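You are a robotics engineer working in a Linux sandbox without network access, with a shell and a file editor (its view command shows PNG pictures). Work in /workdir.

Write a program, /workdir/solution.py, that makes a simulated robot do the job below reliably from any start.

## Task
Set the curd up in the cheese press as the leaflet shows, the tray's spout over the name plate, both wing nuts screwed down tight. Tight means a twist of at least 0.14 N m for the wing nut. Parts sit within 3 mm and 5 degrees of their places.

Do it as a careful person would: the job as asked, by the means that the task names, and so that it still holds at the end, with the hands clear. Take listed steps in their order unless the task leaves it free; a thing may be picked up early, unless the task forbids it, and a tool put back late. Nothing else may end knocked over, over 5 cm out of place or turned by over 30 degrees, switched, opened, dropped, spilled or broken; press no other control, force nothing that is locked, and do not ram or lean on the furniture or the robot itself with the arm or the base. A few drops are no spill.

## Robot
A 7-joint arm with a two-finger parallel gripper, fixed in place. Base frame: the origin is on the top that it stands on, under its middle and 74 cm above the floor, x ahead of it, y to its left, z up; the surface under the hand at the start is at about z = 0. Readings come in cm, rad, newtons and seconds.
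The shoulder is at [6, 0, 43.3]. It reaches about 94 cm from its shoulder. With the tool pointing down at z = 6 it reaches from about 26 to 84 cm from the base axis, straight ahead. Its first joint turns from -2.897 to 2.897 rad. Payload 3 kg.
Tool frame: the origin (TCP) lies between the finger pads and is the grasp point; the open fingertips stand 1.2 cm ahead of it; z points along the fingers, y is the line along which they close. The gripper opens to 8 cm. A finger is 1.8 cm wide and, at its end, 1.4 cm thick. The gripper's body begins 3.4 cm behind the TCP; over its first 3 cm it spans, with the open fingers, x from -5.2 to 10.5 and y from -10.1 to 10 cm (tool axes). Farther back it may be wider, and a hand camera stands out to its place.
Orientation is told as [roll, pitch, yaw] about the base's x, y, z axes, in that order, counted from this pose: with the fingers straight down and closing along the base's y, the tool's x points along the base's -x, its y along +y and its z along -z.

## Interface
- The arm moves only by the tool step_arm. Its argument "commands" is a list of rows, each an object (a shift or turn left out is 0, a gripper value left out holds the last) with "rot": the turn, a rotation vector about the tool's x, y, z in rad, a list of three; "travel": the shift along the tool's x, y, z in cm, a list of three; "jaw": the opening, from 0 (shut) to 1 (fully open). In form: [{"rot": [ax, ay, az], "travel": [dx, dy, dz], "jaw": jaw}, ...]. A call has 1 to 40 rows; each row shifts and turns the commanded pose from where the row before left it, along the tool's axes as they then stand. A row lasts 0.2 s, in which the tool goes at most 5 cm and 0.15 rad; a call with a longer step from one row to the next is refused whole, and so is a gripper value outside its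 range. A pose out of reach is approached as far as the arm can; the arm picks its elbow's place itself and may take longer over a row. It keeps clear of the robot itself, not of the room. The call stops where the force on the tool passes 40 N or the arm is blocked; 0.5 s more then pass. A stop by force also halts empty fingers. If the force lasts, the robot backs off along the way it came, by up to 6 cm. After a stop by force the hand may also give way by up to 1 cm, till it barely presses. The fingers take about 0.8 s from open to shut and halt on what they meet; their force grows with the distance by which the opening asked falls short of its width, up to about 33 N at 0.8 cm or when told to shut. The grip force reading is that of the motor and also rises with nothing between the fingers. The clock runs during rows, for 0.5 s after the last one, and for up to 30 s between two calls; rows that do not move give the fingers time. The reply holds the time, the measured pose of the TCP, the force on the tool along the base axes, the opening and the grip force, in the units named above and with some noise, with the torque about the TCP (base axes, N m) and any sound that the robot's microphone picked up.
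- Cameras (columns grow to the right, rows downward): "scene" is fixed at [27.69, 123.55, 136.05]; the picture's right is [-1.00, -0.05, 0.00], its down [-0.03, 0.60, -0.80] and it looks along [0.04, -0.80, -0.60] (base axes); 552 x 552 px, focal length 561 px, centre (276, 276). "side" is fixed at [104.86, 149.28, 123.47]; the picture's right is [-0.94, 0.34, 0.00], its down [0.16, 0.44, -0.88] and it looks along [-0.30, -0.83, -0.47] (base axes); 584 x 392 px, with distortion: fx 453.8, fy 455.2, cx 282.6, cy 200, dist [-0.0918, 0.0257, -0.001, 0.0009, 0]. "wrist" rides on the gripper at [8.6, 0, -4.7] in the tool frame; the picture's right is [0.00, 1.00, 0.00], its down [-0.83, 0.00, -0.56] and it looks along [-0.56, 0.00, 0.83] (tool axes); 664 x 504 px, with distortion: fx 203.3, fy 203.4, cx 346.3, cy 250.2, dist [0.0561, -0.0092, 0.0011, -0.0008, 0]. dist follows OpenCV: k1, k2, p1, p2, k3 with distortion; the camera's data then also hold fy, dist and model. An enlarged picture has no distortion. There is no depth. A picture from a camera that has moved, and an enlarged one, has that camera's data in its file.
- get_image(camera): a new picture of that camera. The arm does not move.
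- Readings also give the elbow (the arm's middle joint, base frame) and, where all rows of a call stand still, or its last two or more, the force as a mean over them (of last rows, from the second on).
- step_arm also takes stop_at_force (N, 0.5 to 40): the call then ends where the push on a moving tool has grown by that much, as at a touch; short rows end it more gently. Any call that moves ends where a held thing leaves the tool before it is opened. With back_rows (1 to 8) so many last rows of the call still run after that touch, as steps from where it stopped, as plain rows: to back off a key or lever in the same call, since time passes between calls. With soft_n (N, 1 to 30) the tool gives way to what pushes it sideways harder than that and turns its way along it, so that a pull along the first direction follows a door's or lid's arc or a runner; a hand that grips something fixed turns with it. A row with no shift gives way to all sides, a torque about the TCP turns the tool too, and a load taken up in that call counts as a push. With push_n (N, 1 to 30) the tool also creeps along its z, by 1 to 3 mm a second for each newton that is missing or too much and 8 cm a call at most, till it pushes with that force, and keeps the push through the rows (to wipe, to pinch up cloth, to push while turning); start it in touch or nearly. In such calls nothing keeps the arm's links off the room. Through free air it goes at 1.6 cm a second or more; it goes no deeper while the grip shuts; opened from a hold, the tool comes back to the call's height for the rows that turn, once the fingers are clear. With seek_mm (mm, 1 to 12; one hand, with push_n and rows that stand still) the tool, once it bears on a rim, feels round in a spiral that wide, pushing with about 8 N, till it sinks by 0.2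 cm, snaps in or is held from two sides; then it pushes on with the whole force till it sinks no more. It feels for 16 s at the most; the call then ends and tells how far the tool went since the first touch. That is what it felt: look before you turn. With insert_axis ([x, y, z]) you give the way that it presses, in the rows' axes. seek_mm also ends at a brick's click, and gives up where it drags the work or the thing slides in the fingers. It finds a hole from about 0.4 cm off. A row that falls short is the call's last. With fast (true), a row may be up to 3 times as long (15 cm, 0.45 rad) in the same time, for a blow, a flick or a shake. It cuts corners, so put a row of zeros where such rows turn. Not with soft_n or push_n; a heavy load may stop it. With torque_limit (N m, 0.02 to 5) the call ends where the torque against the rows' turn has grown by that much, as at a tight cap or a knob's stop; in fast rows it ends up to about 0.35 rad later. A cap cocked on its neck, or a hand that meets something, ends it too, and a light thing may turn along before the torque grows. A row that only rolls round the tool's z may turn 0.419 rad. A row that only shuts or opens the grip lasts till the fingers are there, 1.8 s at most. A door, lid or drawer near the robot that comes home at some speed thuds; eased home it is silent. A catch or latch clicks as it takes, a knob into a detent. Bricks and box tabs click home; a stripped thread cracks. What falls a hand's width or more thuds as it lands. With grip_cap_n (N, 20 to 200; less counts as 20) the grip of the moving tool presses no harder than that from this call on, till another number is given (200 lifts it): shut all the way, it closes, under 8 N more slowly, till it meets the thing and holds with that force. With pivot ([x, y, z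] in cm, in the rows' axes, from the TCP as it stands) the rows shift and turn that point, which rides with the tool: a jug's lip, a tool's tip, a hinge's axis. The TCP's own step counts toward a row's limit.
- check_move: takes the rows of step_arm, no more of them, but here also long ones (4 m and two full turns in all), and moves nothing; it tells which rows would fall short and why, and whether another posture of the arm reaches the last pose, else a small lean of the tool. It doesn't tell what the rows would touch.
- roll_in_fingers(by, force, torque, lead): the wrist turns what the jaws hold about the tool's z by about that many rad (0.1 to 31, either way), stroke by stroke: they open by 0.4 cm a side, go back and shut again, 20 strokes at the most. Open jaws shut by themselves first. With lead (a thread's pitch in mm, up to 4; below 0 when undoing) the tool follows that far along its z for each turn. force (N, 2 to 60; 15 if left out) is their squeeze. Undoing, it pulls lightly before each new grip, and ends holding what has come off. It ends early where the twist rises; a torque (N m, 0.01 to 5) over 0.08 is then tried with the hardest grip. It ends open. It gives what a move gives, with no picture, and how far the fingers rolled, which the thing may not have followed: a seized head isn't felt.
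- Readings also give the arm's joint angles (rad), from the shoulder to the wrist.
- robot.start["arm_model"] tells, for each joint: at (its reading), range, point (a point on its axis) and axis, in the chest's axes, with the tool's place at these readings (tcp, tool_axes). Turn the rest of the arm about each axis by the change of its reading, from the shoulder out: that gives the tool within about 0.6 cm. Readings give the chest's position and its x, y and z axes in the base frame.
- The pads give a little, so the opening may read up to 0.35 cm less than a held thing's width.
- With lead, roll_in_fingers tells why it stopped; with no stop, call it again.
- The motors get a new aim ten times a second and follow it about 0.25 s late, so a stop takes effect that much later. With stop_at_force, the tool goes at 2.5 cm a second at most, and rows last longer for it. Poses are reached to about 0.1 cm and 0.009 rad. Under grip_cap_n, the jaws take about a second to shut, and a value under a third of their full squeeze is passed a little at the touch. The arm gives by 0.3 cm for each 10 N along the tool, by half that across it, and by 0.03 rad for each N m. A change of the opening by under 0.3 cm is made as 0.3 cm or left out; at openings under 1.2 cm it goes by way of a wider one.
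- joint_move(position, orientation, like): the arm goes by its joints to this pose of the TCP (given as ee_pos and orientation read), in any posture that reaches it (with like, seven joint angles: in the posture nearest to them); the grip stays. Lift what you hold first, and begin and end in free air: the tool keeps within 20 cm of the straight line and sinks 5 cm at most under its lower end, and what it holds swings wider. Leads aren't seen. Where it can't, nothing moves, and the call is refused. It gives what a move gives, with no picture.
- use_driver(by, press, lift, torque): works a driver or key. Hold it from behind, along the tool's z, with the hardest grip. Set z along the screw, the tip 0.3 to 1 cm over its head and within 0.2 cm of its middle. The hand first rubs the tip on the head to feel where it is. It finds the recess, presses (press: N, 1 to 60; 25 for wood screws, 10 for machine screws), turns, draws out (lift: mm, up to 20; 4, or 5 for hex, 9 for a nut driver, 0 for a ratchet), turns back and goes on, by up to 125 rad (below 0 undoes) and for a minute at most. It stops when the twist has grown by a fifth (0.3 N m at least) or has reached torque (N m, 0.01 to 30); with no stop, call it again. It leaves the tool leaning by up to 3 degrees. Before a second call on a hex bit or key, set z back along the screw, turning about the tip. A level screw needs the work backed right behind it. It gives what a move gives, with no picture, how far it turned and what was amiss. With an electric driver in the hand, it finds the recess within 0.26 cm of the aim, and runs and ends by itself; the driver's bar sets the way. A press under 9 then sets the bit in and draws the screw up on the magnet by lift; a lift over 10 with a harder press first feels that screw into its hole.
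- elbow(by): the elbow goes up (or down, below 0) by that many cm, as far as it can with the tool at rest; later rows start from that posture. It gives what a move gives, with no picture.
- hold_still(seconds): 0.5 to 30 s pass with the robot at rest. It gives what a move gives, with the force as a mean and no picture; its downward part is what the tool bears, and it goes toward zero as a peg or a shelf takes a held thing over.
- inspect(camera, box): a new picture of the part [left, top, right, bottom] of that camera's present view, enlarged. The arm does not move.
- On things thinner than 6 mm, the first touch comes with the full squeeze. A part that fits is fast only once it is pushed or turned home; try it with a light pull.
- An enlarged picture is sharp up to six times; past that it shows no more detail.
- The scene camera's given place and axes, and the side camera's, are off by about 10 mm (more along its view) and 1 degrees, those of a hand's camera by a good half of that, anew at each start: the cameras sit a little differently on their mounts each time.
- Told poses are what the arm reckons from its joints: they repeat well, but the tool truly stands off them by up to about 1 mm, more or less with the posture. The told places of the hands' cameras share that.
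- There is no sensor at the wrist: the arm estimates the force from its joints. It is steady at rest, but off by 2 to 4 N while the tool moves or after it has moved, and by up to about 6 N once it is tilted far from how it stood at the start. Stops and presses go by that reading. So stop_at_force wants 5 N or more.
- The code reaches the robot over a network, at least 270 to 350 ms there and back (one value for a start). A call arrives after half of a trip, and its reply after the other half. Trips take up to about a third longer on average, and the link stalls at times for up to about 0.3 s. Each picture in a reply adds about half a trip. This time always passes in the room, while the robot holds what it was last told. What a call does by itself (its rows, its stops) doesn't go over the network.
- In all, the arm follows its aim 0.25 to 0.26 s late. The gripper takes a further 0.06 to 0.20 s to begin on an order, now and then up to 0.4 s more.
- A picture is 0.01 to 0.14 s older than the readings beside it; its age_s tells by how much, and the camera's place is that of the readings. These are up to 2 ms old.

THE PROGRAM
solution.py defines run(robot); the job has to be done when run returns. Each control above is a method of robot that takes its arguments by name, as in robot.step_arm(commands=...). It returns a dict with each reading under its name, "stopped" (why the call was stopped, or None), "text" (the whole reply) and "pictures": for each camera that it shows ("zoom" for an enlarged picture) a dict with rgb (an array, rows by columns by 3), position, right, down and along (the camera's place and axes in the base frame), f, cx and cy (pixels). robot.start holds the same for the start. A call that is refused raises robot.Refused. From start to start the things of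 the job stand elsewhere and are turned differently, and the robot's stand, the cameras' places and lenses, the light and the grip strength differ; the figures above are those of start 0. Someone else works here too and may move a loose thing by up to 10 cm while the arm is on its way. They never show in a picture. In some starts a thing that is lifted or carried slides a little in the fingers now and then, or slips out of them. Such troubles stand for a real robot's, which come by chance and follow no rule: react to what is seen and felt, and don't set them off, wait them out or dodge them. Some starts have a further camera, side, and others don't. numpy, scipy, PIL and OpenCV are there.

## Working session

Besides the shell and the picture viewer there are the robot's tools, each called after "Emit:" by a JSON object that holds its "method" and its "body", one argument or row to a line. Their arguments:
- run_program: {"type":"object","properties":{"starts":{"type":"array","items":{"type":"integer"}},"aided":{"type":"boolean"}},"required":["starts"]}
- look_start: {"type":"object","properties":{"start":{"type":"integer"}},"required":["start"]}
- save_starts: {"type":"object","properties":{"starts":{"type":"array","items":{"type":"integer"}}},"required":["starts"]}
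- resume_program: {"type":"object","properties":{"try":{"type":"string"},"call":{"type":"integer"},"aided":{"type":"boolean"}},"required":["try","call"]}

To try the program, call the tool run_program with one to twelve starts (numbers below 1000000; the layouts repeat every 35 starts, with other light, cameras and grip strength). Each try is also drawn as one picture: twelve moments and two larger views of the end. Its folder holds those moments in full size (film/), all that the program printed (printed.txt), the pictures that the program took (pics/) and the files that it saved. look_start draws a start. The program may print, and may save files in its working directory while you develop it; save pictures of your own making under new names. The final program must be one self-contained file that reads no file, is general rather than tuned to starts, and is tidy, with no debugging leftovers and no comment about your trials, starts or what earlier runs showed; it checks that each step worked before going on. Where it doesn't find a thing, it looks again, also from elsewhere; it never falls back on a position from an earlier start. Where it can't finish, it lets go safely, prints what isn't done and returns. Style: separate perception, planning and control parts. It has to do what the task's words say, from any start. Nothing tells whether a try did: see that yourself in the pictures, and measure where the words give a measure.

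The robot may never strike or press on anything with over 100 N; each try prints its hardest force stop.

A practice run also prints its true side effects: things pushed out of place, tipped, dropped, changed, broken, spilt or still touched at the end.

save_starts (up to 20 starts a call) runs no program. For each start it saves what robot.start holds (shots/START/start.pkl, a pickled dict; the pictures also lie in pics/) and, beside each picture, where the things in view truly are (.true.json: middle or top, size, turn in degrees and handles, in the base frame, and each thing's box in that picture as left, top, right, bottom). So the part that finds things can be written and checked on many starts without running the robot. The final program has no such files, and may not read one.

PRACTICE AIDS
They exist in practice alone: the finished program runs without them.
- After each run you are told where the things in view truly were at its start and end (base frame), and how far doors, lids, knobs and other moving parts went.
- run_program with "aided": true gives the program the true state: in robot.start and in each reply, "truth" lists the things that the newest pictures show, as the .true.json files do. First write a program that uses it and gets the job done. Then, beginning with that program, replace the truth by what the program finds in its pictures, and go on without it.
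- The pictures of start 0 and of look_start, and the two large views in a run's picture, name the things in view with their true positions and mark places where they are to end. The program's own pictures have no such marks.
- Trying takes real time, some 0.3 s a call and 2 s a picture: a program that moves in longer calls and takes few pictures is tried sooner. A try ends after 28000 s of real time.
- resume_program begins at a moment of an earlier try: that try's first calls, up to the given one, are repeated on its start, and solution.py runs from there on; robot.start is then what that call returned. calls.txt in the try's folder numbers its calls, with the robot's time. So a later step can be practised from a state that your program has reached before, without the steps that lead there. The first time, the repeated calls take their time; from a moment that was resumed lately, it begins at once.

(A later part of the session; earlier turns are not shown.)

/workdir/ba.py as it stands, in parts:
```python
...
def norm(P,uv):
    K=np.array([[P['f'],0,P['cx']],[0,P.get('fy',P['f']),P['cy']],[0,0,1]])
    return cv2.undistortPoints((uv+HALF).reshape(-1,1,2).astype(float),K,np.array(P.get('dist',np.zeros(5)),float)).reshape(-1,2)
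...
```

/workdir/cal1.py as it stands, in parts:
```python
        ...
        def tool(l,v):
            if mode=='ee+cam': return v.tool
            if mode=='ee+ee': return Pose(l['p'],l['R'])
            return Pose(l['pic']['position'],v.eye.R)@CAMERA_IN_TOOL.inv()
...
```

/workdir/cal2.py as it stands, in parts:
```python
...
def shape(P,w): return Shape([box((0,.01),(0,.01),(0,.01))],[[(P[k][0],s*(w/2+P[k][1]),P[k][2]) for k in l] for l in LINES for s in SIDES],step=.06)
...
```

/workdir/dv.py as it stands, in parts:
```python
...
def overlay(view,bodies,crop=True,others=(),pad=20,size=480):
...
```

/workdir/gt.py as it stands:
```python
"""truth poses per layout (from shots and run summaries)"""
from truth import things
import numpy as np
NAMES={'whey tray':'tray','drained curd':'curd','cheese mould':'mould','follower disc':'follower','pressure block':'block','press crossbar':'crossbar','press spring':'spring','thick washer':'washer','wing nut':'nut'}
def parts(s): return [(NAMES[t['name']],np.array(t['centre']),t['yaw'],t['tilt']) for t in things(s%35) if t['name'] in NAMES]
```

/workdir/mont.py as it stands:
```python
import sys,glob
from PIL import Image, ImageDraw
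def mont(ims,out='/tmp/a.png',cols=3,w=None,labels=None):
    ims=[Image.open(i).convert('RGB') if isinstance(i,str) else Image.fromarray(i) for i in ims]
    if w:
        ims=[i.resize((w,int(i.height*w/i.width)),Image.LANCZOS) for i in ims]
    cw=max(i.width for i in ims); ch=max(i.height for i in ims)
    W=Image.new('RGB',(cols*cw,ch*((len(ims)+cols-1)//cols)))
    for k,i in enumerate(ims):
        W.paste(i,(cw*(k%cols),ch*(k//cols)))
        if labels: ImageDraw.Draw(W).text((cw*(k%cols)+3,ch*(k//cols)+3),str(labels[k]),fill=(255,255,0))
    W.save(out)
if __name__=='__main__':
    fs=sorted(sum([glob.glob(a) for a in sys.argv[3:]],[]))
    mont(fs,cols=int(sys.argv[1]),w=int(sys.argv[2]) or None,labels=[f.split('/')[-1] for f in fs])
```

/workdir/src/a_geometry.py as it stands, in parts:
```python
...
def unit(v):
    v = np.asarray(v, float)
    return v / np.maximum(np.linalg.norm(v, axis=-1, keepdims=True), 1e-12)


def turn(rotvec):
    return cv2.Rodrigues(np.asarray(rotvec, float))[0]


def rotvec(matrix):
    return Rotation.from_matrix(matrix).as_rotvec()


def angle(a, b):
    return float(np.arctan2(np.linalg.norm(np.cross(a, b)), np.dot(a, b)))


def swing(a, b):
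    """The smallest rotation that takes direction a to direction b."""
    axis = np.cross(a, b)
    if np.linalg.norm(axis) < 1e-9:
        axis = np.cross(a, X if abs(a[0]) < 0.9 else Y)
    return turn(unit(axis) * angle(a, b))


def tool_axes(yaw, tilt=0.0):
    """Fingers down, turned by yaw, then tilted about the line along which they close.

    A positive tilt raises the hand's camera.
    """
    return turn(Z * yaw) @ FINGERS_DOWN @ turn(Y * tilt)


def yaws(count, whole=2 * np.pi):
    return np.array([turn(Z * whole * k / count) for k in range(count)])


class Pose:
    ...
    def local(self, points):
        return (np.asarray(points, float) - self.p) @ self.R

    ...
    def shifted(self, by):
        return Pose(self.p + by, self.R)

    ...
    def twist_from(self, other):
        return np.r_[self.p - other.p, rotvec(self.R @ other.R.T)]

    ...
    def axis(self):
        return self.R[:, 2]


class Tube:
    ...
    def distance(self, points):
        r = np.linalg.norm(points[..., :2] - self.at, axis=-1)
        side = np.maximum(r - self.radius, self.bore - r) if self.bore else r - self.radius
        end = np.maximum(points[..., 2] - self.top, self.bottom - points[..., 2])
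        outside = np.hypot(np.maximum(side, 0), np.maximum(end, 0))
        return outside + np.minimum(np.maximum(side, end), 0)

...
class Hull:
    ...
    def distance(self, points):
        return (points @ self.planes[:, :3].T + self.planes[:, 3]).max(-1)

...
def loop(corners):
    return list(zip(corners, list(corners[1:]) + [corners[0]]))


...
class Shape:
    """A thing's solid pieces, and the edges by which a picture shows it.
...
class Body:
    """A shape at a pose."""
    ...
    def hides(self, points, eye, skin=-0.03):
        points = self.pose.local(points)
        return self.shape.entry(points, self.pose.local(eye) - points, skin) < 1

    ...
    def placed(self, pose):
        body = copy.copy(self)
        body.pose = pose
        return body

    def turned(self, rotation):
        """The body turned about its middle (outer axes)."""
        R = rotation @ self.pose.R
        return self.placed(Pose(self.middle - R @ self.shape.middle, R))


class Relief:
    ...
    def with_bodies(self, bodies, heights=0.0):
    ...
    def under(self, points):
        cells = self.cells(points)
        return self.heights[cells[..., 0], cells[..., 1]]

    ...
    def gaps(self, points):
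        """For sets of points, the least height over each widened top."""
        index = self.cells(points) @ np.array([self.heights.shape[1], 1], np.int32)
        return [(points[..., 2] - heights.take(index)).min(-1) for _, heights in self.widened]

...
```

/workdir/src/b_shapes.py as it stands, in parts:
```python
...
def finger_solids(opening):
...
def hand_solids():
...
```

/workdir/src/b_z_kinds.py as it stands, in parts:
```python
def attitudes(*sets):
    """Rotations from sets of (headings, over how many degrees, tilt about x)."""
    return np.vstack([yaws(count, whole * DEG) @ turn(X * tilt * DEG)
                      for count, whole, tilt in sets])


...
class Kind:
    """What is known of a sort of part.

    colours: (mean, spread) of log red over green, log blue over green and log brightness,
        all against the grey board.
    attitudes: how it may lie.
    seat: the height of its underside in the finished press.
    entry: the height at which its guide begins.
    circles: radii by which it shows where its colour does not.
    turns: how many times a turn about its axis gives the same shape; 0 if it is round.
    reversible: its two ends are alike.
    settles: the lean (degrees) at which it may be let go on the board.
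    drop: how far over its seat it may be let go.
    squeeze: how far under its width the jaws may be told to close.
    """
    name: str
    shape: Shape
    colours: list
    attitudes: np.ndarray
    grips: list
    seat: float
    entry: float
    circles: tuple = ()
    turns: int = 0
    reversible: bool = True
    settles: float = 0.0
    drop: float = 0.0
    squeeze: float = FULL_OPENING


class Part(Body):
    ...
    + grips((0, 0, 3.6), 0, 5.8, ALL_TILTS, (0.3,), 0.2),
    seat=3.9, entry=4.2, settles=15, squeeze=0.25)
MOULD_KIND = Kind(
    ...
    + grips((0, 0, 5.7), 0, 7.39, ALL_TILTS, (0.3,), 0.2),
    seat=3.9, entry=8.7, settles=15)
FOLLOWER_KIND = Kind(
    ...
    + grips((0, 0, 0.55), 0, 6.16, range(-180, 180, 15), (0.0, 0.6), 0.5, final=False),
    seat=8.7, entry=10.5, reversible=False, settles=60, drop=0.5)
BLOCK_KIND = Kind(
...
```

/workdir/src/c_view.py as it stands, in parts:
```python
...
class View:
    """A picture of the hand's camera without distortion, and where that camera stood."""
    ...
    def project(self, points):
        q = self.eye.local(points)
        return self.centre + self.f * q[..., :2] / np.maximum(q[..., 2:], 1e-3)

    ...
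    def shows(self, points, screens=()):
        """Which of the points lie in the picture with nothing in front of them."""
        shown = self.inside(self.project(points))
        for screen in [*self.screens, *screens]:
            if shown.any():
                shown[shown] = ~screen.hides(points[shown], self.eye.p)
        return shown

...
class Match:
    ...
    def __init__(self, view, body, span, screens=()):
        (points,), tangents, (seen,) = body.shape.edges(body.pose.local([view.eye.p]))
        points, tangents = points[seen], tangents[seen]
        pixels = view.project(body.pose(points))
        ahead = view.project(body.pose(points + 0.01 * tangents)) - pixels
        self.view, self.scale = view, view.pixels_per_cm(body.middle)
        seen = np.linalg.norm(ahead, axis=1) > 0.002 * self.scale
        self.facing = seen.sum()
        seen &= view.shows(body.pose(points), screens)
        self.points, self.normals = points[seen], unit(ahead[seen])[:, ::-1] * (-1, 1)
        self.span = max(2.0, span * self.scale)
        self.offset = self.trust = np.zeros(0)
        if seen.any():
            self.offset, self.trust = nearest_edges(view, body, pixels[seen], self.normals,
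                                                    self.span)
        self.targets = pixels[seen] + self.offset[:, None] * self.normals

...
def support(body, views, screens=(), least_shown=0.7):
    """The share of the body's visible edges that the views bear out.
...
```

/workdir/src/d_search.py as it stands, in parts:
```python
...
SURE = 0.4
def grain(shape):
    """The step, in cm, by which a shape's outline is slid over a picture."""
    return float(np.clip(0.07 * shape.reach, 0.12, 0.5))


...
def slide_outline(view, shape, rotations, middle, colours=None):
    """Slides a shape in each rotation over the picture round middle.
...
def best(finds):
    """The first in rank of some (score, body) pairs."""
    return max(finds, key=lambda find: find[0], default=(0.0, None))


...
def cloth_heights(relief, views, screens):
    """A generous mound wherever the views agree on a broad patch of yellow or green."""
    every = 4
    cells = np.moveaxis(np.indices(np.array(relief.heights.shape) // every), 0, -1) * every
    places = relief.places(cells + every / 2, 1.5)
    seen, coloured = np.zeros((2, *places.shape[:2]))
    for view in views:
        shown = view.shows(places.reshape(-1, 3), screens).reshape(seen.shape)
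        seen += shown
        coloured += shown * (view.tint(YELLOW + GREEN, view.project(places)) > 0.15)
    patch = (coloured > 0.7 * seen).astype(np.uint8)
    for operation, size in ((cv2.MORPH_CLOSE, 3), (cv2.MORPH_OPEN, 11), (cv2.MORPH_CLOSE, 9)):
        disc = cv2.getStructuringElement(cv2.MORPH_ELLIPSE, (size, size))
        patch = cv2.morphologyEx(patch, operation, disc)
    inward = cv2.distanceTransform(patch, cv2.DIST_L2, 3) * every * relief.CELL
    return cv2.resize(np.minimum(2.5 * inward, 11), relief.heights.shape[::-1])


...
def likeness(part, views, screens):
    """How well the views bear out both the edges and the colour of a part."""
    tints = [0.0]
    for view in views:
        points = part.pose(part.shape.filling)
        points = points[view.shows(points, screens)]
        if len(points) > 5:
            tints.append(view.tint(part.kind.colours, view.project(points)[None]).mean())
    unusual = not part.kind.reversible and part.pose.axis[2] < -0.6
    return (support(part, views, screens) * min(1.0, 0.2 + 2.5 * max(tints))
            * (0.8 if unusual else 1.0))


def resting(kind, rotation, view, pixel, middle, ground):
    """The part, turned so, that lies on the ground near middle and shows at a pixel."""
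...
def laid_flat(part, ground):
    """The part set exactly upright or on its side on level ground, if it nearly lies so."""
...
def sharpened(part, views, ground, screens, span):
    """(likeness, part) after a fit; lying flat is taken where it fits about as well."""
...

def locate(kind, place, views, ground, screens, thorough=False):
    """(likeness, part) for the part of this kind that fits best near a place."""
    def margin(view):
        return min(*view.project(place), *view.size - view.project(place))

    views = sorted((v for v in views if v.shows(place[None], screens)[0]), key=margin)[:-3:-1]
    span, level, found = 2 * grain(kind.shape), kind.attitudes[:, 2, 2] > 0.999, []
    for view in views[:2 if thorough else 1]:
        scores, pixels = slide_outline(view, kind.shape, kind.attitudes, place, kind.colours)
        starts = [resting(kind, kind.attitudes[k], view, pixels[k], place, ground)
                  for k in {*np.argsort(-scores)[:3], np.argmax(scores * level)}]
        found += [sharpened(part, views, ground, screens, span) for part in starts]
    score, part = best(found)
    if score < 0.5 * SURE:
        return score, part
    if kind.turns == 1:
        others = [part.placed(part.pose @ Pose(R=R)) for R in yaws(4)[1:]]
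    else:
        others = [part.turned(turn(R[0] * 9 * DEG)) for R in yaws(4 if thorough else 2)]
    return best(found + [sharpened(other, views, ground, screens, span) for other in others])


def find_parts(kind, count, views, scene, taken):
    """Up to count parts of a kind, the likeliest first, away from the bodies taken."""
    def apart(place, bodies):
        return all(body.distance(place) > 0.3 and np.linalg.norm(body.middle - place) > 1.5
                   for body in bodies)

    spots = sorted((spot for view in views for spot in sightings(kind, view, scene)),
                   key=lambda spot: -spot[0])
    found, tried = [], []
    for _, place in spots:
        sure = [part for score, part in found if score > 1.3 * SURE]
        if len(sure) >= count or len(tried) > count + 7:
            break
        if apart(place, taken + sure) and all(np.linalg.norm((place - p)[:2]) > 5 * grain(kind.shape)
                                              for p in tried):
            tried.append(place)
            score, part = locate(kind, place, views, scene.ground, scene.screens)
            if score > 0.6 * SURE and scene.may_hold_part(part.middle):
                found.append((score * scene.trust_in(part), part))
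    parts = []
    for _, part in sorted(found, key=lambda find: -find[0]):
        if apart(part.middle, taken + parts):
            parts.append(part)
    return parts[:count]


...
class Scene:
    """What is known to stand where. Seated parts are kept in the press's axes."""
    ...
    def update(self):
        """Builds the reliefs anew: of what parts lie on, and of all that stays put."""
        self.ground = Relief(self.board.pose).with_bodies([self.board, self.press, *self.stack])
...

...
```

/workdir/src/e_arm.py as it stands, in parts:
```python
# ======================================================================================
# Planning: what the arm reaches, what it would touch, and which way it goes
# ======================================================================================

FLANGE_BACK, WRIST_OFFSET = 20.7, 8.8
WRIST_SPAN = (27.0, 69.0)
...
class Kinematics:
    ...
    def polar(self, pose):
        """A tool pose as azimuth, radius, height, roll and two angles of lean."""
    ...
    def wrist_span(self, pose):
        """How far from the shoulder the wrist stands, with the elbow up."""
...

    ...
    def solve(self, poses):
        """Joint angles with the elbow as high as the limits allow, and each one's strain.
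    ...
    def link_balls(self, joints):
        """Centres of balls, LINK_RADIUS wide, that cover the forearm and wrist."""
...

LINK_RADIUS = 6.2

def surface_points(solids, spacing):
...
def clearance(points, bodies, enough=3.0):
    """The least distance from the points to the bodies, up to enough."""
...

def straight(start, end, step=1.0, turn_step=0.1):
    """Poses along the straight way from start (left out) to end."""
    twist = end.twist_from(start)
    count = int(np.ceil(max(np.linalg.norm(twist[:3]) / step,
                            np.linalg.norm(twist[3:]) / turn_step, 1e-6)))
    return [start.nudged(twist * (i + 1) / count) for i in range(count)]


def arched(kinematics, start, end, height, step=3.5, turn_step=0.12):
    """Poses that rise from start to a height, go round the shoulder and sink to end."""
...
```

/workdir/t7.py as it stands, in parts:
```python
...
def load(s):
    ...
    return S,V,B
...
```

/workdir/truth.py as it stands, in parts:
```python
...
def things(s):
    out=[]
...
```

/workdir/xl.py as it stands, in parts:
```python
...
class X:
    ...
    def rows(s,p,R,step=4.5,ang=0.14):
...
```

View /tmp/a.png

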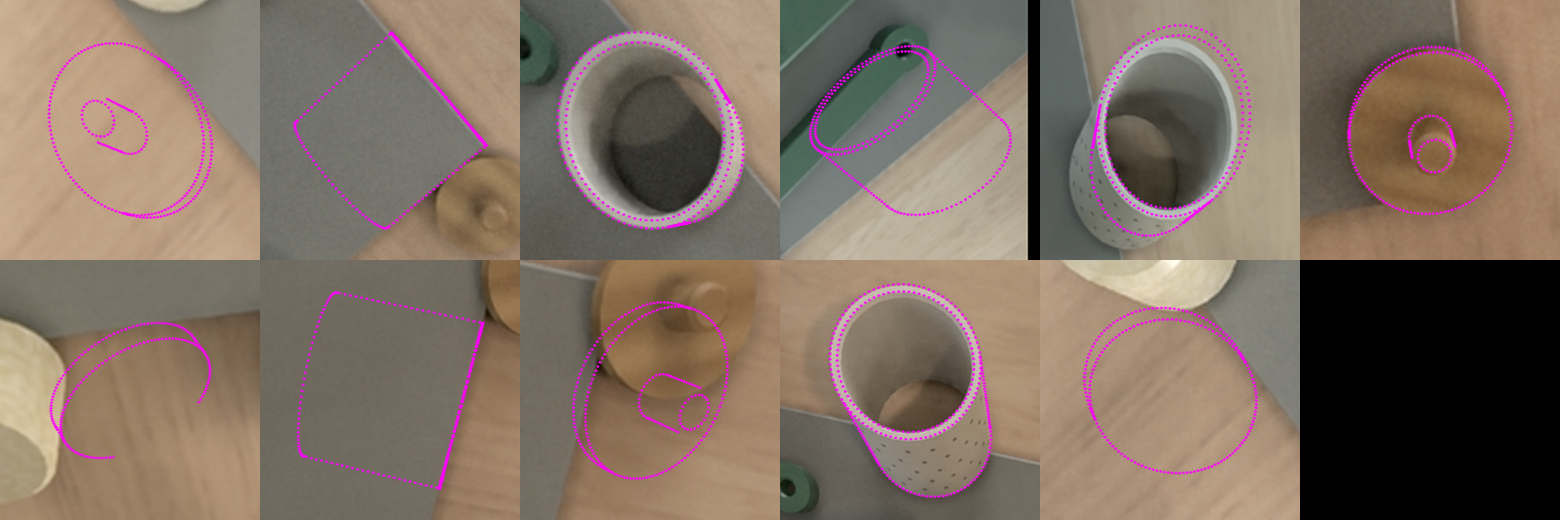

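```bash
cd /workdir; cat > ed.py <<'E'
def sub(p,a,b,cnt=1):
    p='/workdir/src/'+p if '/' not in p else p
    s=open(p).read(); assert a in s,(p,a); open(p,'w').write(s.replace(a,b) if cnt==0 else s.replace(a,b,cnt))
def cut(p,a,b,new):
    p='/workdir/src/'+p if '/' not in p else p
    s=open(p).read(); i=s.index(a); j=s.index(b,i+1) if b else len(s); open(p,'w').write(s[:i]+new+s[j:])
E
python3 - <<'E'
from ed import *
sub('c_view.py','''        seen = np.linalg.norm(ahead, axis=1) > 0.002 * self.scale
        self.facing = seen.sum()
''','''        seen = np.zeros(len(points), bool)
        cells = (pixels / (0.8 * body.shape.step * self.scale)).round() @ (1, 1e4)
        seen[np.unique(cells, return_index=True)[1]] = True
        seen &= np.linalg.norm(ahead, axis=1) > 0.002 * self.scale
        self.facing = seen.sum()
''')
sub('d_search.py','(cv2.MORPH_OPEN, 11), (cv2.MORPH_CLOSE, 9)','(cv2.MORPH_OPEN, 17), (cv2.MORPH_DILATE, 5)')
sub('d_search.py','''    unusual = not part.kind.reversible and part.pose.axis[2] < -0.6
    return (support(part, views, screens) * min(1.0, 0.2 + 2.5 * max(tints))
            * (0.8 if unusual else 1.0))''','''    rise = abs(part.pose.axis[2]) if part.kind.reversible else part.pose.axis[2]
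    return (support(part, views, screens) * min(1.0, 0.2 + 2.5 * max(tints))
            * (0.75 if rise < np.cos(part.kind.usual_lean * DEG) else 1.0))''')
cut('d_search.py','def locate(','def find_parts','''def locate(kind, place, views, ground, screens, thorough=False):
    """(likeness, part) for the part of this kind that fits best near a place."""
    def margin(view):
        return min(*view.project(place), *view.size - view.project(place))

    def fits_from(view, middle):
        scores, pixels = slide_outline(view, kind.shape, kind.attitudes, middle, kind.colours)
        level = kind.attitudes[:, 2, 2] > 0.999
        return fits([resting(kind, kind.attitudes[k], view, pixels[k], middle, ground)
                     for k in {*np.argsort(-scores)[:3], np.argmax(scores * level)}])

    def fits(starts):
        return [sharpened(part, views, ground, screens, 2 * grain(kind.shape)) for part in starts]

    views = sorted((v for v in views if v.shows(place[None], screens)[0]), key=margin)[:-3:-1]
    found = fits_from(views[0], place) if views else []
    score, part = best(found)
    if score < 0.5 * SURE:
        return score, part
    if thorough or score < 1.4 * SURE:
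        found += fits_from(views[-1], part.middle)
        part = best(found)[1]
    if kind.turns == 1:
        found += fits(part.placed(part.pose @ Pose(R=R)) for R in yaws(4)[1:])
    elif thorough:
        found += fits(part.turned(turn(R[0] * 10 * DEG)) for R in yaws(4))
    return best(found)


''')
sub('b_z_kinds.py','''    settles: the lean''','''    usual_lean: how far (degrees) from upright it is likely to be found.
    settles: the lean''')
sub('b_z_kinds.py','''    settles: float = 0.0''','''    usual_lean: float = 135.0
    settles: float = 0.0''')
sub('b_z_kinds.py','entry=4.2, settles=15','entry=4.2, usual_lean=40, settles=15')
sub('b_z_kinds.py','entry=8.7, settles=15','entry=8.7, usual_lean=40, settles=15')
sub('b_z_kinds.py','reversible=False, settles=60','reversible=False, usual_lean=40, settles=60')
E
OMP_NUM_THREADS=1 python3 t6.py
```

```text
== 1 0.51 [-0.1  -0.15  0.04] board [0.06 0.02] plate [0. 0.] 1.7 5.6 n=12 follower(d0.7)(t0/12) wing nut(d0.4)(t90/111)
== 2 0.55 [-0.1  -0.15  0.04] board [ 0.13 -0.08] plate [0. 0.] 1.8 6.4 n=12
== 7 0.68 [ 0.07 -0.02  0.03] board [0.1  0.04] plate [0. 0.] 2.0 5.9 n=12
== 9 0.67 [-0.01 -0.08  0.01] board [ 0.05 -0.07] plate [0. 0.] 1.9 5.7 n=12 follower(d0.7)(t0/13) crossbar(d0.4)
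== 12 0.64 [ 0.01  0.11 -0.04] board [-0.02  0.12] plate [0. 0.] 2.0 4.8 n=12 washerX[24.  1.  2.] wing nut(d0.4)
== 13 0.60 [0.01 0.02 0.03] board [ 0.08 -0.  ] plate [0. 0.] 1.8 5.6 n=12 washerX[24.  1.  2.]
== 15 0.46 [-0.05  0.25 -0.01] board [-0.03  0.09] plate [0. 0.] 1.8 10.7 n=12 wing nutX[ 9. 28.  1.]
== 16 0.69 [0.02 0.13 0.02] board [0.03 0.12] plate [0. 0.] 2.0 5.1 n=12 crossbar(t12/34) wing nut(d0.4)
== 17 0.70 [-0.04 -0.03 -0.  ] board [-0.04 -0.11] plate [0. 0.] 2.0 6.2 n=12
== 20 0.74 [-0.01 -0.02  0.01] board [-0.03 -0.02] plate [0. 0.] 1.8 7.4 n=12 follower(d0.6)(t7/14)
== 29 0.64 [ 0.02 -0.11 -0.02] board [ 0.01 -0.12] plate [0. 0.] 1.8 6.6 n=12
== 32 0.64 [ 0.06 -0.06 -0.02] board [ 0.07 -0.19] plate [0. 0.] 2.0 5.5 n=12
```

```bash
cd /workdir; cat > t9.py <<'E'
from dv import *
st=pickle.load(open('shots/0/start.pkl','rb')); k=Kinematics(st); print(k.low,k.high,k.shoulder)
print(k.points,k.axes)
for r in (20,22,24,26,28,30):
    P=[Pose([6+r*np.cos(-.5),r*np.sin(-.5),2.5],tool_axes(-.5+y*DEG)) for y in (0,90,180)]
    q,s=k.solve(P); print(r,round(k.wrist_span(P[0]),1),s,q[0],q[1])
E
python3 t9.py; grep -n "check_move" -A3 runs/00[3-5]*/calls.txt | head -20; grep -h -i "fall short" -r runs/*/printed.txt | head -5 | cut -c1-600
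```

```text
[-2.86 -1.73 -2.86  0.1  -2.86 -0.58 -3.65] [2.86 1.73 2.86 3.04 2.86 3.12 2.08] [ 6.01  0.   43.31]
[[ 6.01  0.   43.31]
 [ 6.01  0.   43.31]
 [ 4.5  -0.95 74.86]
 [12.73 -1.31 75.25]
 [42.98 -1.78 50.21]
 [42.98 -1.78 50.21]
 [51.76 -1.79 39.49]] [[ 0.    0.    1.  ]
 [-0.53  0.85  0.  ]
 [-0.05 -0.03  1.  ]
 [ 0.04  1.    0.03]
 [ 0.62 -0.   -0.78]
 [ 0.    1.    0.  ]
 [-0.    0.   -1.  ]]
20 23.0 [inf inf inf] [-0.5   0.83 -0.    2.99 -0.   -0.68 -0.  ] [-0.5   0.84 -0.    2.99 -0.   -0.68 -1.57]
22 24.1 [inf inf inf] [-0.5   0.8  -0.    2.95 -0.   -0.61 -0.  ] [-0.5   0.8  -0.    2.95 -0.   -0.61 -1.57]
24 25.2 [1.38 1.38 1.38] [-0.5   0.77 -0.    2.92 -0.   -0.54 -0.  ] [-0.5   0.77 -0.    2.92 -0.   -0.54 -1.57]
26 26.5 [0.96 0.96 0.96] [-0.5   0.74 -0.    2.88 -0.   -0.47 -0.  ] [-0.5   0.74 -0.    2.88 -0.   -0.47 -1.57]
28 27.8 [0.6 0.6 0.6] [-0.5   0.72 -0.    2.84 -0.   -0.41 -0.  ] [-0.5   0.72 -0.    2.84 -0.   -0.41 -1.57]
30 29.2 [0.31 0.31 0.31] [-0.5   0.7  -0.    2.79 -0.   -0.35 -0.  ] [-0.5   0.7  -0.    2.79 -0.   -0.35 -1.57]
runs/004_start4/calls.txt:15:15 21.5 s check_move
{'stopped': None, 'text': 'would fall short: row 1 (row 1: the arm is stretched; short by 28.9 cm and 0.0 rad; no clear posture reaches the last pose from here)', 'would fall short': 'row 1 (row 1: the arm is stretched; short by 28.9 cm and 0.0 rad; no clear posture reaches the last pose from here)', 'pictures': {}}
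```

```bash
cd /workdir; python3 - <<'E'
from ed import *
cut('e_arm.py','LINK_RADIUS = 6.2','def straight(','')
sub('e_arm.py','FLANGE_BACK, WRIST_OFFSET = 20.7, 8.8','FLANGE_BACK, WRIST_OFFSET, LINK_RADIUS = 20.7, 8.8, 6.2')
sub('e_arm.py','# Planning: what the arm reaches, what it would touch, and which way it goes','# Planning: what the arm reaches and which way it goes')
sub('e_arm.py','\n# ====','\n\n# ====')
E
cat > src/f_plan.py <<'E'


# ======================================================================================
# Planning: where to look from, how to take a part and where to put it
# ======================================================================================

HOVER_GAP = 2.2
RELEASE_PLAY = 1.0
HAND_POINTS = surface_points(hand_solids(), 1.1)
FINGER_POINTS = surface_points(finger_solids(0.0)[3:], 0.45)


def finger_points(opening):
    right = FINGER_POINTS + Y * opening / 2
    return np.vstack([right, right * (1, -1, 1)])


def carried(poses, points):
    """The points, given in the tool's axes, at each of the tool's poses."""
    places, frames = np.array([p.p for p in poses]), np.array([p.R for p in poses])
    return points @ frames.transpose(0, 2, 1) + places[:, None]


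def crowding(room):
    """The cost of having only so many cm of room."""
    return np.where(room > 0.1, 0.3 / np.maximum(room, 0.1) - 0.2, np.inf)


def way_out(tool):
    """The direction in the fingers' plane that is nearest to straight up."""
    return unit(Z - tool.R[:, 1] * tool.R[2, 1])


def alike(part):
    """Poses at which the part would look the same; round parts are taken by steps."""
    pose = part.pose
    if not part.kind.turns and abs(pose.axis[2]) < 0.9999:
        level = unit(np.cross(Z, pose.axis))
        pose = Pose(pose.p, np.array([np.cross(level, pose.axis), level, pose.axis]).T)
    ends = [pose] + [pose @ Pose(2 * part.shape.middle, turn(Y * np.pi))] * part.kind.reversible
    return [end @ Pose(R=R) for end in ends for R in yaws(part.kind.turns or 24)]


def seat_of(step, press):
    return press.pose @ Pose([step.side * POST_X, 0, step.kind.seat])


@dataclasses.dataclass
class Choice:
    """A pose for the tool with its cost, and the pose that the part then has."""
    cost: float = np.inf
    tool: Pose = None
    part: Pose = None
    grip: Grip = None


def cheapest(choices, further_cost, limit=np.inf):
    """The choice that costs least once further_cost is added, if any costs under limit."""
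    choices, found = sorted(choices, key=lambda choice: choice.cost), Choice()
    for k in range(0, len(choices), 48):
        batch = [c for c in choices[k:k + 48] if c.cost < min(limit, found.cost - 0.15)]
        if not batch:
            break
        for choice, extra in zip(batch, further_cost([c.tool for c in batch])):
            if choice.cost + extra < min(limit, found.cost):
                found = dataclasses.replace(choice, cost=choice.cost + extra)
    return found


def summed(*costs):
    """A cost of poses that asks each later cost only for the poses still possible."""
    def total(poses):
        sums = np.zeros(len(poses))
        for cost in costs:
            possible = np.flatnonzero(np.isfinite(sums))
            if len(possible):
                sums[possible] += cost([poses[i] for i in possible])
        return sums
    return total


class Planner:
    def __init__(self, kinematics):
        self.kinematics, self.scene = kinematics, None
        self.unreached = []

    def posture_cost(self, poses):
        joints, cost = self.kinematics.solve(poses)
        if self.scene:
            balls = self.kinematics.link_balls(joints)
            tall = [self.scene.press, *self.scene.fixtures[1:]]
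            room = np.min([balls[..., 2] - self.scene.standing.under(balls)]
                          + [body.distance(balls) for body in tall], axis=(0, 2))
            cost = cost + crowding(np.minimum(0.5 * (room - LINK_RADIUS - 1), 1.5))
        for other in self.unreached:
            apart = np.array([np.abs(p.twist_from(other)) / (2, 2, 2, 0.3, 0.3, 0.3) for p in poses])
            cost[apart.max(1) < 1] = np.inf
        return cost

    def hand_cost(self, all_things, without_part, opening, width):
        """The cost of tool poses at which the fingers stand open round a part of that width."""
        def fingers(poses):
            shut = without_part.gaps(carried(poses, finger_points(width)))[0]
            return crowding(without_part.clearance(carried(poses, finger_points(opening)))
                            * (shut > 0.03))

        def body(poses):
            return crowding(all_things.clearance(carried(poses, HAND_POINTS)) - 0.35)

        return summed(fingers, body, self.posture_cost)

    def viewpoint(self, points, distance, now, slant=0.0, earlier=(), towards=None):
        """A tool pose from which the camera sees the points, slant away from straight down.

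        It differs from the earlier lines of sight, and is near towards if that is given.
        """
        target, choices, sights = points.mean(0), [], []
        azimuth = self.kinematics.polar(Pose(target))[0]
        for yaw, tilt, aside in itertools.product(range(-90, 181, 30), (-15, 0, 12, 24), (8, 20, 32)):
            R = tool_axes(azimuth + yaw * DEG, tilt * DEG)
            sight = R @ turn(Y * -aside * DEG) @ Z
            cost = (3 * (angle(sight, -Z) - slant) ** 2 + sum(3 * max(0, 0.7 - angle(sight, e))
                                                             for e in earlier)
                    + (0 if towards is None else 3 * angle(sight, towards) ** 2)
                    + 0.12 * np.linalg.norm(rotvec(R @ now.R.T)))
            for scale in (1.0, 1.25, 1.6):
                place = target - scale * distance * sight - R @ CAMERA_IN_TOOL.p
                choices.append(Choice(cost + 1.5 * (scale - 1), Pose(place, R)))
        relief = self.scene.relief()
        hand = np.vstack([HAND_POINTS[::2], finger_points(FULL_OPENING)[::2]])

        def room(poses):
            return np.where(relief.gaps(carried(poses, hand))[-1] > 2.5, 0, np.inf)

        def hidden(poses):
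            eyes = np.repeat(carried(poses, CAMERA_IN_TOOL.p[None]), len(points), 1).reshape(-1, 3)
            screens = [s for s in self.scene.screens + self.scene.loose
                       if np.linalg.norm(s.middle - target) > 2]
            covered = [s.hides(np.tile(points, (len(poses), 1)), eyes) for s in screens]
            return 4 * np.any(covered, axis=0).reshape(len(poses), -1).mean(1)

        return cheapest(choices, summed(room, hidden, self.posture_cost)).tool

    def route(self, start, end, opening, held=None):
        """The lowest arch from start to end that keeps clear of everything."""
        points = np.vstack([HAND_POINTS[::2], finger_points(opening)[::3]]
                           + ([held.pose(held.shape.skin)] if held else []))
        relief = self.scene.relief() if self.scene else None
        for height in np.arange(min(start.p[2], end.p[2]), 50, 2.5):
            poses = arched(self.kinematics, start, end, height)
            fine = [p for a, b in zip([start] + poses, poses) for p in straight(a, b, 1.5, 0.12)]
            aside = [p for p in fine if all(np.abs(p.twist_from(q))[[0, 1, 3, 4, 5]]
                                            @ (1, 1, 10, 10, 10) > 0.4 for q in (start, end))]
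            if not aside or relief is None:
                break
            if (relief.gaps(carried(aside[::-1], points))[-1] > 1.0).all():
                break
        return poses

    def pick_ups(self, part, grip, poses):
        choices = []
        for pose in poses:
            R = pose.R @ grip.tool.R
            if R[2, 2] < -0.6 and abs(R[2, 1]) < 0.45:
                cost = grip.cost + 0.6 * (1 + R[2, 2]) + 5 * R[2, 1] ** 2
                choices.append(Choice(cost, pose @ grip.tool, pose, grip))
        return choices

    def insertion(self, step, grip, limit=np.inf, heading=None):
        """The best pose in which to let a part go over its seat."""
        kind, seat = step.kind, seat_of(step, self.scene.press)
        relief = self.scene.relief()
        count = kind.turns if kind in (TRAY_KIND, CROSSBAR_KIND) else 24
        choices = [Choice(1.2 * drop, pose @ grip.tool, pose, grip)
                   for drop in {0, kind.drop / 2, kind.drop} for R in yaws(count)
                   for pose in [seat @ Pose(drop * Z, R)]]
        return cheapest(choices, self.hand_cost(relief, relief, release_opening(grip), grip.width),
                        limit)

    def free_spots(self, part, relief):
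        """A few places on the board with room for the part, the roomiest and handiest first."""
        spots = self.scene.board.pose(np.mgrid[-30:31:2.0, -14:11:2.0, BOARD_TOP:2].reshape(3, -1).T)
        rings = np.arange(0.0, 15, 0.75)
        around = (rings[:, None, None] * yaws(32)[:, 0]).reshape(-1, 3)
        rise = (relief.under(spots[:, None] + around) - BOARD_TOP).reshape(len(spots), len(rings), -1)
        flat = rings[np.argmax((np.abs(rise) > 0.2).any(2), axis=1)]
        free = rings[np.argmax(np.c_[(rise > 0.2).any(2)[:, :-1], np.ones(len(spots))], axis=1)]
        radius = np.linalg.norm(spots[:, :2] - self.kinematics.shoulder[:2], axis=1)
        merit = (np.minimum(free, 12) - 0.25 * np.abs(radius - 47)
                 - 0.04 * np.linalg.norm(spots - part.middle, axis=1))
        chosen = []
        for k in np.argsort(-merit):
            if (flat[k] > min(part.shape.reach, 4) + 1
                    and all(np.linalg.norm(spots[k] - c) > 7 for c in chosen)):
                chosen.append(spots[k])
        return chosen[:3]

    def setting_down(self, part, grip, spots, relief, attitude=None, limit=np.inf):
        """The best pose in which to let a part go on the board: upright, or in some attitude."""
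        most = part.kind.settles if attitude is None else 0
        base, choices = np.eye(3) if attitude is None else attitude, []
        closing = base @ grip.tool.R[:, 1]
        level = swing(closing, unit(closing * (1, 1, 0)))
        for lean, base in itertools.product(np.unique(np.linspace(-most, most, 9)),
                                            (base, level @ base)[:1 + (most > 0)]):
            leaning = turn(base @ grip.tool.R[:, 1] * lean * DEG) @ base
            if (leaning @ grip.tool.R)[2, 2] > -0.6:
                continue
            off = 0.0 if attitude is not None else angle(leaning[:, 2], Z) / max(most * DEG, 0.01)
            height = 0.06 - (part.shape.corners @ leaning[2]).min()
            for (rank, spot), R in itertools.product(enumerate(spots), yaws(12) @ leaning):
                pose = Pose(spot + height * Z, R)
                if off < 1.05 and relief.under(pose(part.shape.skin)).max() < BOARD_TOP + 0.2:
                    choices.append(Choice(0.2 * rank + 1.5 * off ** 2, pose @ grip.tool, pose, grip))
        return cheapest(choices, self.hand_cost(relief, relief, release_opening(grip), grip.width),
                        limit)

    def best_pair(self, part, grips, putting, limit=np.inf):
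        """(cost, pick-up, put-down) for the grip that serves both best."""
        others, poses = self.scene.others(part), alike(part)
        without = self.scene.relief(others)
        with_part = without.with_bodies([part])
        options = [choices for grip in grips if (choices := self.pick_ups(part, grip, poses))]
        found = (limit, None, None)
        for choices in sorted(options, key=lambda choices: min(c.cost for c in choices)):
            grip = choices[0].grip
            pick = cheapest(choices, self.hand_cost(with_part, without, grip.opening, grip.width),
                            found[0] - 0.3)
            put = putting(pick, found[0] - 0.3 - pick.cost) if pick.tool else Choice()
            if put.tool:
                found = (pick.cost + put.cost, pick, put)
        return found

    def transfer(self, part, step):
        """How to take a part: straight to its seat, or first to a spot where it lies better.

        Gives (pick-up, put-down, whether it goes to its seat), or None.
        """
        final = [grip for grip in part.kind.grips if grip.final]
        direct = self.best_pair(part, final, lambda pick, limit: self.insertion(step, pick.grip, limit))
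        if direct[0] < 6:
            return (*direct[1:], True)
        moved = self.relocation(part, direct[0] - 4)
        return (*moved, False) if moved else (*direct[1:], True) if direct[1] else None

    def relocation(self, part, limit=np.inf):
        """(pick-up, put-down) that bring a part to a free spot, upright if possible."""
        relief = self.scene.relief(self.scene.others(part))
        spots = self.free_spots(part, relief)
        stood = self.best_pair(part, part.kind.grips, lambda pick, most: self.setting_down(
            part, pick.grip, spots, relief, None, most), limit)
        if stood[0] > 6:
            laid = self.best_pair(part, part.kind.grips, lambda pick, most: self.setting_down(
                part, pick.grip, spots, relief, pick.part.R, most), stood[0] - 4)
            stood = laid if laid[1] else stood
        return stood[1:] if stood[1] else None


def release_opening(grip):
    return min(grip.width + RELEASE_PLAY, FULL_OPENING)
E
cat > t10.py <<'E'
# offline planning on the truth of all layouts
from dv import *
from truth import things
W=pickle.load(open('worlds.pkl','rb'))
K={s.kind.name:s.kind for s in LEAFLET_STEPS}
from gt import NAMES
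def world(s,sign):
    T=things(s); bed=[t for t in T if t['name']=='cheese press bed']
    if not bed: return None
    B=Pose([*bed[0]['centre'][:2],0],turn(Z*bed[0]['yaw']*DEG)); S=Scene(Body(PRESS,B))
    w=W.get(s) or W[2]; P0=Pose(*w['press']); S.fixtures.append(Body(LEAFLET,B@P0.inv()@Pose(*w['leaf'])))
    if s in W: S.cloth.heights[:]=w['cloth']
    S.update()
    for t in T:
        if t['name'] not in NAMES: continue
        kind=[k for n,k in K.items() if NAMES[t['name']] in n][0]; c=np.array(t['centre']); tl=t['tilt']*DEG; R=turn(Z*t['yaw']*DEG); l=B.local(c)
        out=B.R@unit([np.sign(l[0])*(abs(l[0])>31),np.sign(l[1]+2)*(abs(l[1]+2)>13),0])
        if kind is NUT_KIND:
            a=[R@turn(X*tl*g) for g in (sign,-sign)]
            R=a[0] if abs(t['tilt']-90)<8 or not tl else max(a,key=lambda r:(r[:,2]@out)*np.sign(t['tilt']-90))
        elif t['tilt']>60: R=R@turn(X*tl)
        elif kind is CROSSBAR_KIND: R=max([R@turn(X*tl*g) for g in SIDES],key=lambda r:r[:,2]@out)
        elif tl: R=turn(np.cross(Z,out)*tl)@R
        p=Part(kind,Pose(c-R@kind.shape.middle,R)); p=laid_flat(p,S.ground) if t['tilt'] in(0,90) and laid_flat(p,S.ground) else p
        S.loose.append(p)
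    if sum(p.kind is WASHER_KIND for p in S.loose)<2:
        S.loose=[p for p in S.loose if p.kind is not WASHER_KIND]+[Part(WASHER_KIND,B@Pose([x,1,2])) for x in(17,24)]
    return S
if __name__=='__main__':
  for s in map(int,sys.argv[2:]):
    S=world(s,int(sys.argv[1]))
    if not S: continue
    pl=Planner(Kinematics(pickle.load(open(f'shots/{s}/start.pkl','rb')))); pl.scene=S; o=''; t00=time.time()
    for step in LEAFLET_STEPS:
        ps=[p for p in S.loose if p.kind is step.kind]; o+=' '+step.kind.name[:3]
        for rep in range(4):
            if not ps: break
            t0=time.time(); part=ps[0]; r=pl.transfer(part,step)
            if not r: o+='!!FAIL'; S.loose.remove(part); break
            pick,put,fin=r; S.loose.remove(part); o+=f'{"" if fin else ">"}({pick.cost:.1f}+{put.cost:.1f})'+(f'[{time.time()-t0:.0f}s]' if time.time()-t0>3 else '')
            if fin: break
            p=Part(step.kind,put.part); o+=f'l{angle(p.pose.axis,Z)/DEG:.0f}'
            if angle(p.pose.axis,Z)<40*DEG: p=p.turned(swing(p.pose.axis,Z)); p=p.placed(p.pose.shifted(Z*(1.2-p.pose.p[2])))
            S.loose.append(p); ps=[p]
        S.seated[step]=Pose([step.side*POST_X,0,step.kind.seat]); S.update()
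    print(s,o,f'{time.time()-t00:.0f}s',flush=True)
E
export OMP_NUM_THREADS=1; (python3 t10.py 1 0 1 2 3 4 5 > /tmp/o1 2>&1 &) ; timeout 500 python3 t10.py 1 7 9 14 15 16 17 20; cat /tmp/o1
```

```text
7  tra(0.7+0.2) cur(0.3+0.8) mou(0.1+0.2) fol(0.3+1.1) blo(0.1+0.6) cro!!FAIL spr(0.1+0.2) spr!!FAIL was(0.4+0.2) was(0.4+0.2) win>(1.9+0.3)l0(0.8+0.2) win>(2.7+1.0)l18(0.8+0.2) 8s
9  tra(1.0+0.2) cur(0.3+0.4) mou(0.1+0.2) fol(0.1+1.1) blo(0.1+0.6) cro>(3.0+0.2)l5(0.9+0.7) spr(0.1+0.2) spr(0.5+0.2) was(0.4+0.2) was(0.5+0.2) win>(1.8+0.3)l90>(2.2+0.5)l12(0.8+0.2) win(1.6+0.2) 9s
14  tra(0.5+0.5) cur(0.1+0.5) mou(0.1+0.4) fol(0.1+1.1) blo(0.3+0.3) cro!!FAIL spr(0.3+0.2) spr(0.5+0.2) was(0.9+0.2) was(1.0+0.6) win>(2.1+0.3)l90>(2.4+0.4)l12(0.8+0.2) win>(2.6+0.3)l90>(2.4+0.4)l12(1.1+0.6) 11s
15  tra(0.6+0.5) cur(0.2+0.4) mou(0.1+0.2) fol(0.1+1.1) blo(0.1+0.6) cro(1.0+0.7) spr(1.0+0.2) spr(3.2+0.2) was(0.4+0.2) was(0.6+0.2) win!!FAIL win>(3.7+0.4)l90>(2.6+0.5)l12(0.8+0.2) 9s
16  tra(0.6+0.8) cur(0.1+0.4) mou(1.9+0.5) fol(0.1+1.1) blo(0.4+0.6) cro>(2.1+0.4)l9(1.0+0.7) spr(0.4+0.2) spr(0.1+0.2) was(0.4+0.2) was(0.4+0.2) win>(2.0+0.3)l90>(3.0+0.6)l12(0.8+0.2) win>(2.7+1.2)l18(0.8+0.2) 9s
17  tra(0.9+0.2) cur!!FAIL mou(0.1+0.2) fol!!FAIL blo(0.1+0.6) cro(0.9+0.7) spr(0.1+0.2) spr(1.4+0.2) was(0.4+0.2) was(0.5+0.2) win>(1.6+0.4)l12(0.8+0.2) win>(2.9+0.4)l90>(1.9+0.4)l90>(2.1+1.0)l18(0.8+0.2) 11s
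20  tra(0.5+0.5) cur(0.1+0.5) mou(0.5+0.4) fol(0.1+1.1) blo(0.2+0.3) cro!!FAIL spr(0.4+0.2) spr(0.3+0.4) was(0.9+0.2) was(1.0+0.6) win!!FAIL win>(0.7+0.1)l0(1.0+0.6) 10s
0  tra(0.7+0.2) cur(0.1+0.4) mou(0.1+0.2) fol(0.1+1.1) blo(0.2+0.2) cro(1.0+0.7) spr(0.4+0.2) spr(0.1+0.2) was(0.5+0.2) was(0.6+0.2) win>(1.3+0.4)l6(0.8+0.2) win>(0.5+0.1)l0(0.8+0.2) 7s
2  tra(0.5+0.7) cur(0.1+0.4) mou(0.1+0.2) fol(0.1+1.1) blo(1.6+0.8) cro(1.1+0.7) spr(0.5+0.2) spr(0.4+0.2) was(0.5+0.2) was(0.6+0.2) win>(2.7+0.9)l18(0.8+0.2) win>(3.1+0.4)l90>(2.2+0.9)l18(0.8+0.2) 9s
3  tra(0.5+0.5) cur(0.3+0.8) mou(0.1+0.2) fol(0.1+1.1) blo(0.2+0.2) cro(1.0+0.7) spr(0.2+0.2) spr(0.2+0.2) was(0.4+0.2) was(1.3+0.2) win>(3.3+1.0)l18(0.8+0.2) win!!FAIL 7s
4  tra(0.5+0.5) cur(0.1+0.4) mou(0.1+0.5) fol(0.4+2.8) blo(0.1+0.6) cro(0.7+0.7) spr(0.6+0.2) spr(0.6+0.2) was(0.4+0.2) was(0.6+0.2) win>(2.9+0.3)l90>(2.1+0.4)l12(0.8+0.2) win>(2.8+0.9)l18(0.8+0.2) 9s
5  tra(0.6+0.5) cur(0.2+0.8) mou(0.1+0.2) fol(0.1+1.1) blo(0.1+0.6) cro(1.3+0.7) spr(0.1+0.2) spr(0.8+0.2) was(0.4+0.2) was(1.3+0.2) win>(2.6+0.9)l18(1.0+0.2) win>(2.4+0.1)l0(0.8+0.2) 8s
```

```bash
cd /workdir; cat > t11.py <<'E'
from t10 import *
def why(pl,part):
    S=pl.scene; wo=S.relief(S.others(part)); wi=wo.with_bodies([part]); rows=[]
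    C=[c for g in part.kind.grips for c in pl.pick_ups(part,g,alike(part))]
    for c in C:
        f=wo.clearance(carried([c.tool],finger_points(c.grip.opening)))[0]; f2=wo.clearance(carried([c.tool],finger_points(c.grip.width+.7)))[0]; sh=wo.gaps(carried([c.tool],finger_points(c.grip.width)))[0][0]
        rows.append([f,f2,sh,wi.clearance(carried([c.tool],HAND_POINTS))[0]])
    r=np.array(rows); ps=pl.posture_cost([c.tool for c in C]); ik=pl.kinematics.solve([c.tool for c in C])[1]
    F=(r[:,0]>.1)&(r[:,2]>.03); B=r[:,3]>.45; P=np.isfinite(ps)
    print('   ',part.kind.name,S.press.pose.local(part.middle),'axis',S.press.pose.R.T@part.pose.axis,'r',round(pl.kinematics.polar(Pose(part.middle))[1]),'n',len(C),'fing',F.sum(),'fing.7',((r[:,1]>.1)&(r[:,2]>.03)).sum(),'body',B.sum(),'ik',np.isfinite(ik).sum(),'post',P.sum(),'FB',(F&B).sum(),'FP',(F&P).sum(),'BP',(B&P).sum(),'all',(F&B&P).sum())
    if (F&B&P).any():
        c=C[np.flatnonzero(F&B&P)[0]]; print('      ins',pl.insertion([s for s in LEAFLET_STEPS if s.kind is part.kind][0],c.grip).cost,len(pl.free_spots(part,wo)))
if __name__=='__main__':
 for a in sys.argv[2:]:
    s,n=a.split(':'); s=int(s); S=world(s,int(sys.argv[1])); pl=Planner(Kinematics(pickle.load(open(f'shots/{s}/start.pkl','rb')))); pl.scene=S; print(s)
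    for step in LEAFLET_STEPS:
        if n in step.kind.name: break
        S.loose=[p for p in S.loose if p.kind is not step.kind]; S.seated[step]=Pose([step.side*POST_X,0,step.kind.seat])
    S.update()
    for p in S.loose:
        if p.kind is step.kind and not pl.transfer(p,step): why(pl,p)
E
python3 t11.py 1 7:cro 7:spr 14:cro 15:nut 17:curd 17:fol 20:cro 20:nut 3:nut; python3 truth.py 7 | grep -i cross;  cat /tmp/o1 | tail -n +6
```

```text
7
    crossbar [ -0.07 -13.51   1.9 ] axis [0. 0. 1.] r 45 n 152 fing 30 fing.7 30 body 36 ik 150 post 141 FB 0 FP 30 BP 36 all 0
7
    spring [ 8.77 15.7   0.79] axis [0.07 1.   0.  ] r 56 n 288 fing 0 fing.7 4 body 0 ik 264 post 88 FB 0 FP 0 BP 0 all 0
14
    crossbar [ -0.8 -16.3   1.9] axis [0. 0. 1.] r 21 n 152 fing 0 fing.7 0 body 0 ik 64 post 62 FB 0 FP 0 BP 0 all 0
15
    wing nut [35.1  4.   1.2] axis [ 0.62  0.58 -0.53] r 32 n 360 fing 0 fing.7 0 body 251 ik 283 post 283 FB 0 FP 0 BP 200 all 0
17
    curd [-35.71  -0.92   3.1 ] axis [-0.34  0.    0.94] r 86 n 336 fing 336 fing.7 336 body 305 ik 0 post 0 FB 305 FP 0 BP 0 all 0
17
    follower [-36.56 -14.5    2.2 ] axis [-0.24 -0.    0.97] r 84 n 840 fing 538 fing.7 538 body 733 ik 4 post 4 FB 524 FP 2 BP 0 all 0
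20
    crossbar [ -0.  -13.5   1.9] axis [0. 0. 1.] r 22 n 152 fing 30 fing.7 30 body 0 ik 68 post 60 FB 0 FP 10 BP 0 all 0
20
    wing nut [ -2.6 -18.5   1.2] axis [0.13 0.9  0.41] r 21 n 378 fing 0 fing.7 0 body 0 ik 241 post 209 FB 0 FP 0 BP 0 all 0
3
    wing nut [24.8  -6.9   2.03] axis [-0.97 -0.24  0.  ] r 24 n 378 fing 0 fing.7 0 body 0 ik 205 post 198 FB 0 FP 0 BP 0 all 0
   press crossbar           [47.4, 18.4, 1.9] [19.8, 2.8, 1.4] -135.0 0 [1.2, 2.6] {}
```

```bash
cd /workdir; python3 truth.py 7 20 14 | grep -iv "nut\|spring\|washer\|follower\|curd\|mould\|tray\|block\|crossbar" | cut -c1-150; cat > t12.py <<'E'
from cal1 import *
M=pickle.load(open('mounts.pkl','rb')); ims=[]
c=[(-30,-13.1),(14.7,-13.1),(14.7,21.7),(-30,21.7)]
PL=Shape([box((-30,14.7),(-13.1,21.7),(6.4,10))],loop([(x,y,10) for x,y in c])+loop([(x,y,6.4) for x,y in c])+[((x,y,6.4),(x,y,10)) for x,y in c],step=.7)
for s in (20,2,7,15,29,13):
    L=pickle.load(open(f'runs/009_start{s}/log.pkl','rb'))
    V=[View(l['pic'],l['p'],8,Pose(*M[s])) for l in L if l['tag'] in('tile','over')]
    V.sort(key=lambda v:-v.shows(PL.points).sum())
    ims+=[overlay(v,[Body(PL,Pose())],crop=False,size=500) for v in V[:1+2*(s==20)]]
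mont(ims[:8],cols=4,w=440)
E
python3 t12.py
```

```text
--- 7
   cheese press bed         [56.9, 8.8, 9.7] [22.0, 13.0, 17.1] -135.0 0 [1.2, 18.3] {}
   grey dairy board         [55.5, 10.3, 1.3] [68.0, 32.0, 2.5] -135.0 0 [0.0, 2.5] {}
   yellow t-shirt           [64.5, -21.5, 3.2] None None None None {'top_z': 11.2, 'lies_open': 0.19, 'neck': [69.8, -28.0, 0.3]}
--- 20
   cheese press bed         [34.0, 16.5, 9.7] [22.0, 13.0, 17.1] -90.0 0 [1.2, 18.3] {}
   folded blue t-shirt      [58.5, -32.4, 1.0] [18.9, 22.9, 2.1] 89.0 0 [-0.2, 2.2] {}
   folded green t-shirt     [59.5, -32.0, 3.1] [18.9, 22.9, 2.1] 91.0 0 [2.1, 4.2] {}
   yellow t-shirt           [60.8, 0.5, 3.2] None None None None {'top_z': 11.2, 'lies_open': 0.19, 'neck': [69.1, -0.4, 0.3]}
--- 14
   cheese press bed         [34.0, 16.5, 9.7] [22.0, 13.0, 17.1] -90.0 0 [1.2, 18.3] {}
   cheese press leaflet     [64.2, 43.1, 13.3] [42.0, 19.3, 26.5] -91.0 0 [0.0, 26.5] {}
   grey dairy board         [32.0, 16.5, 1.3] [68.0, 32.0, 2.5] -90.0 0 [0.0, 2.5] {}
```

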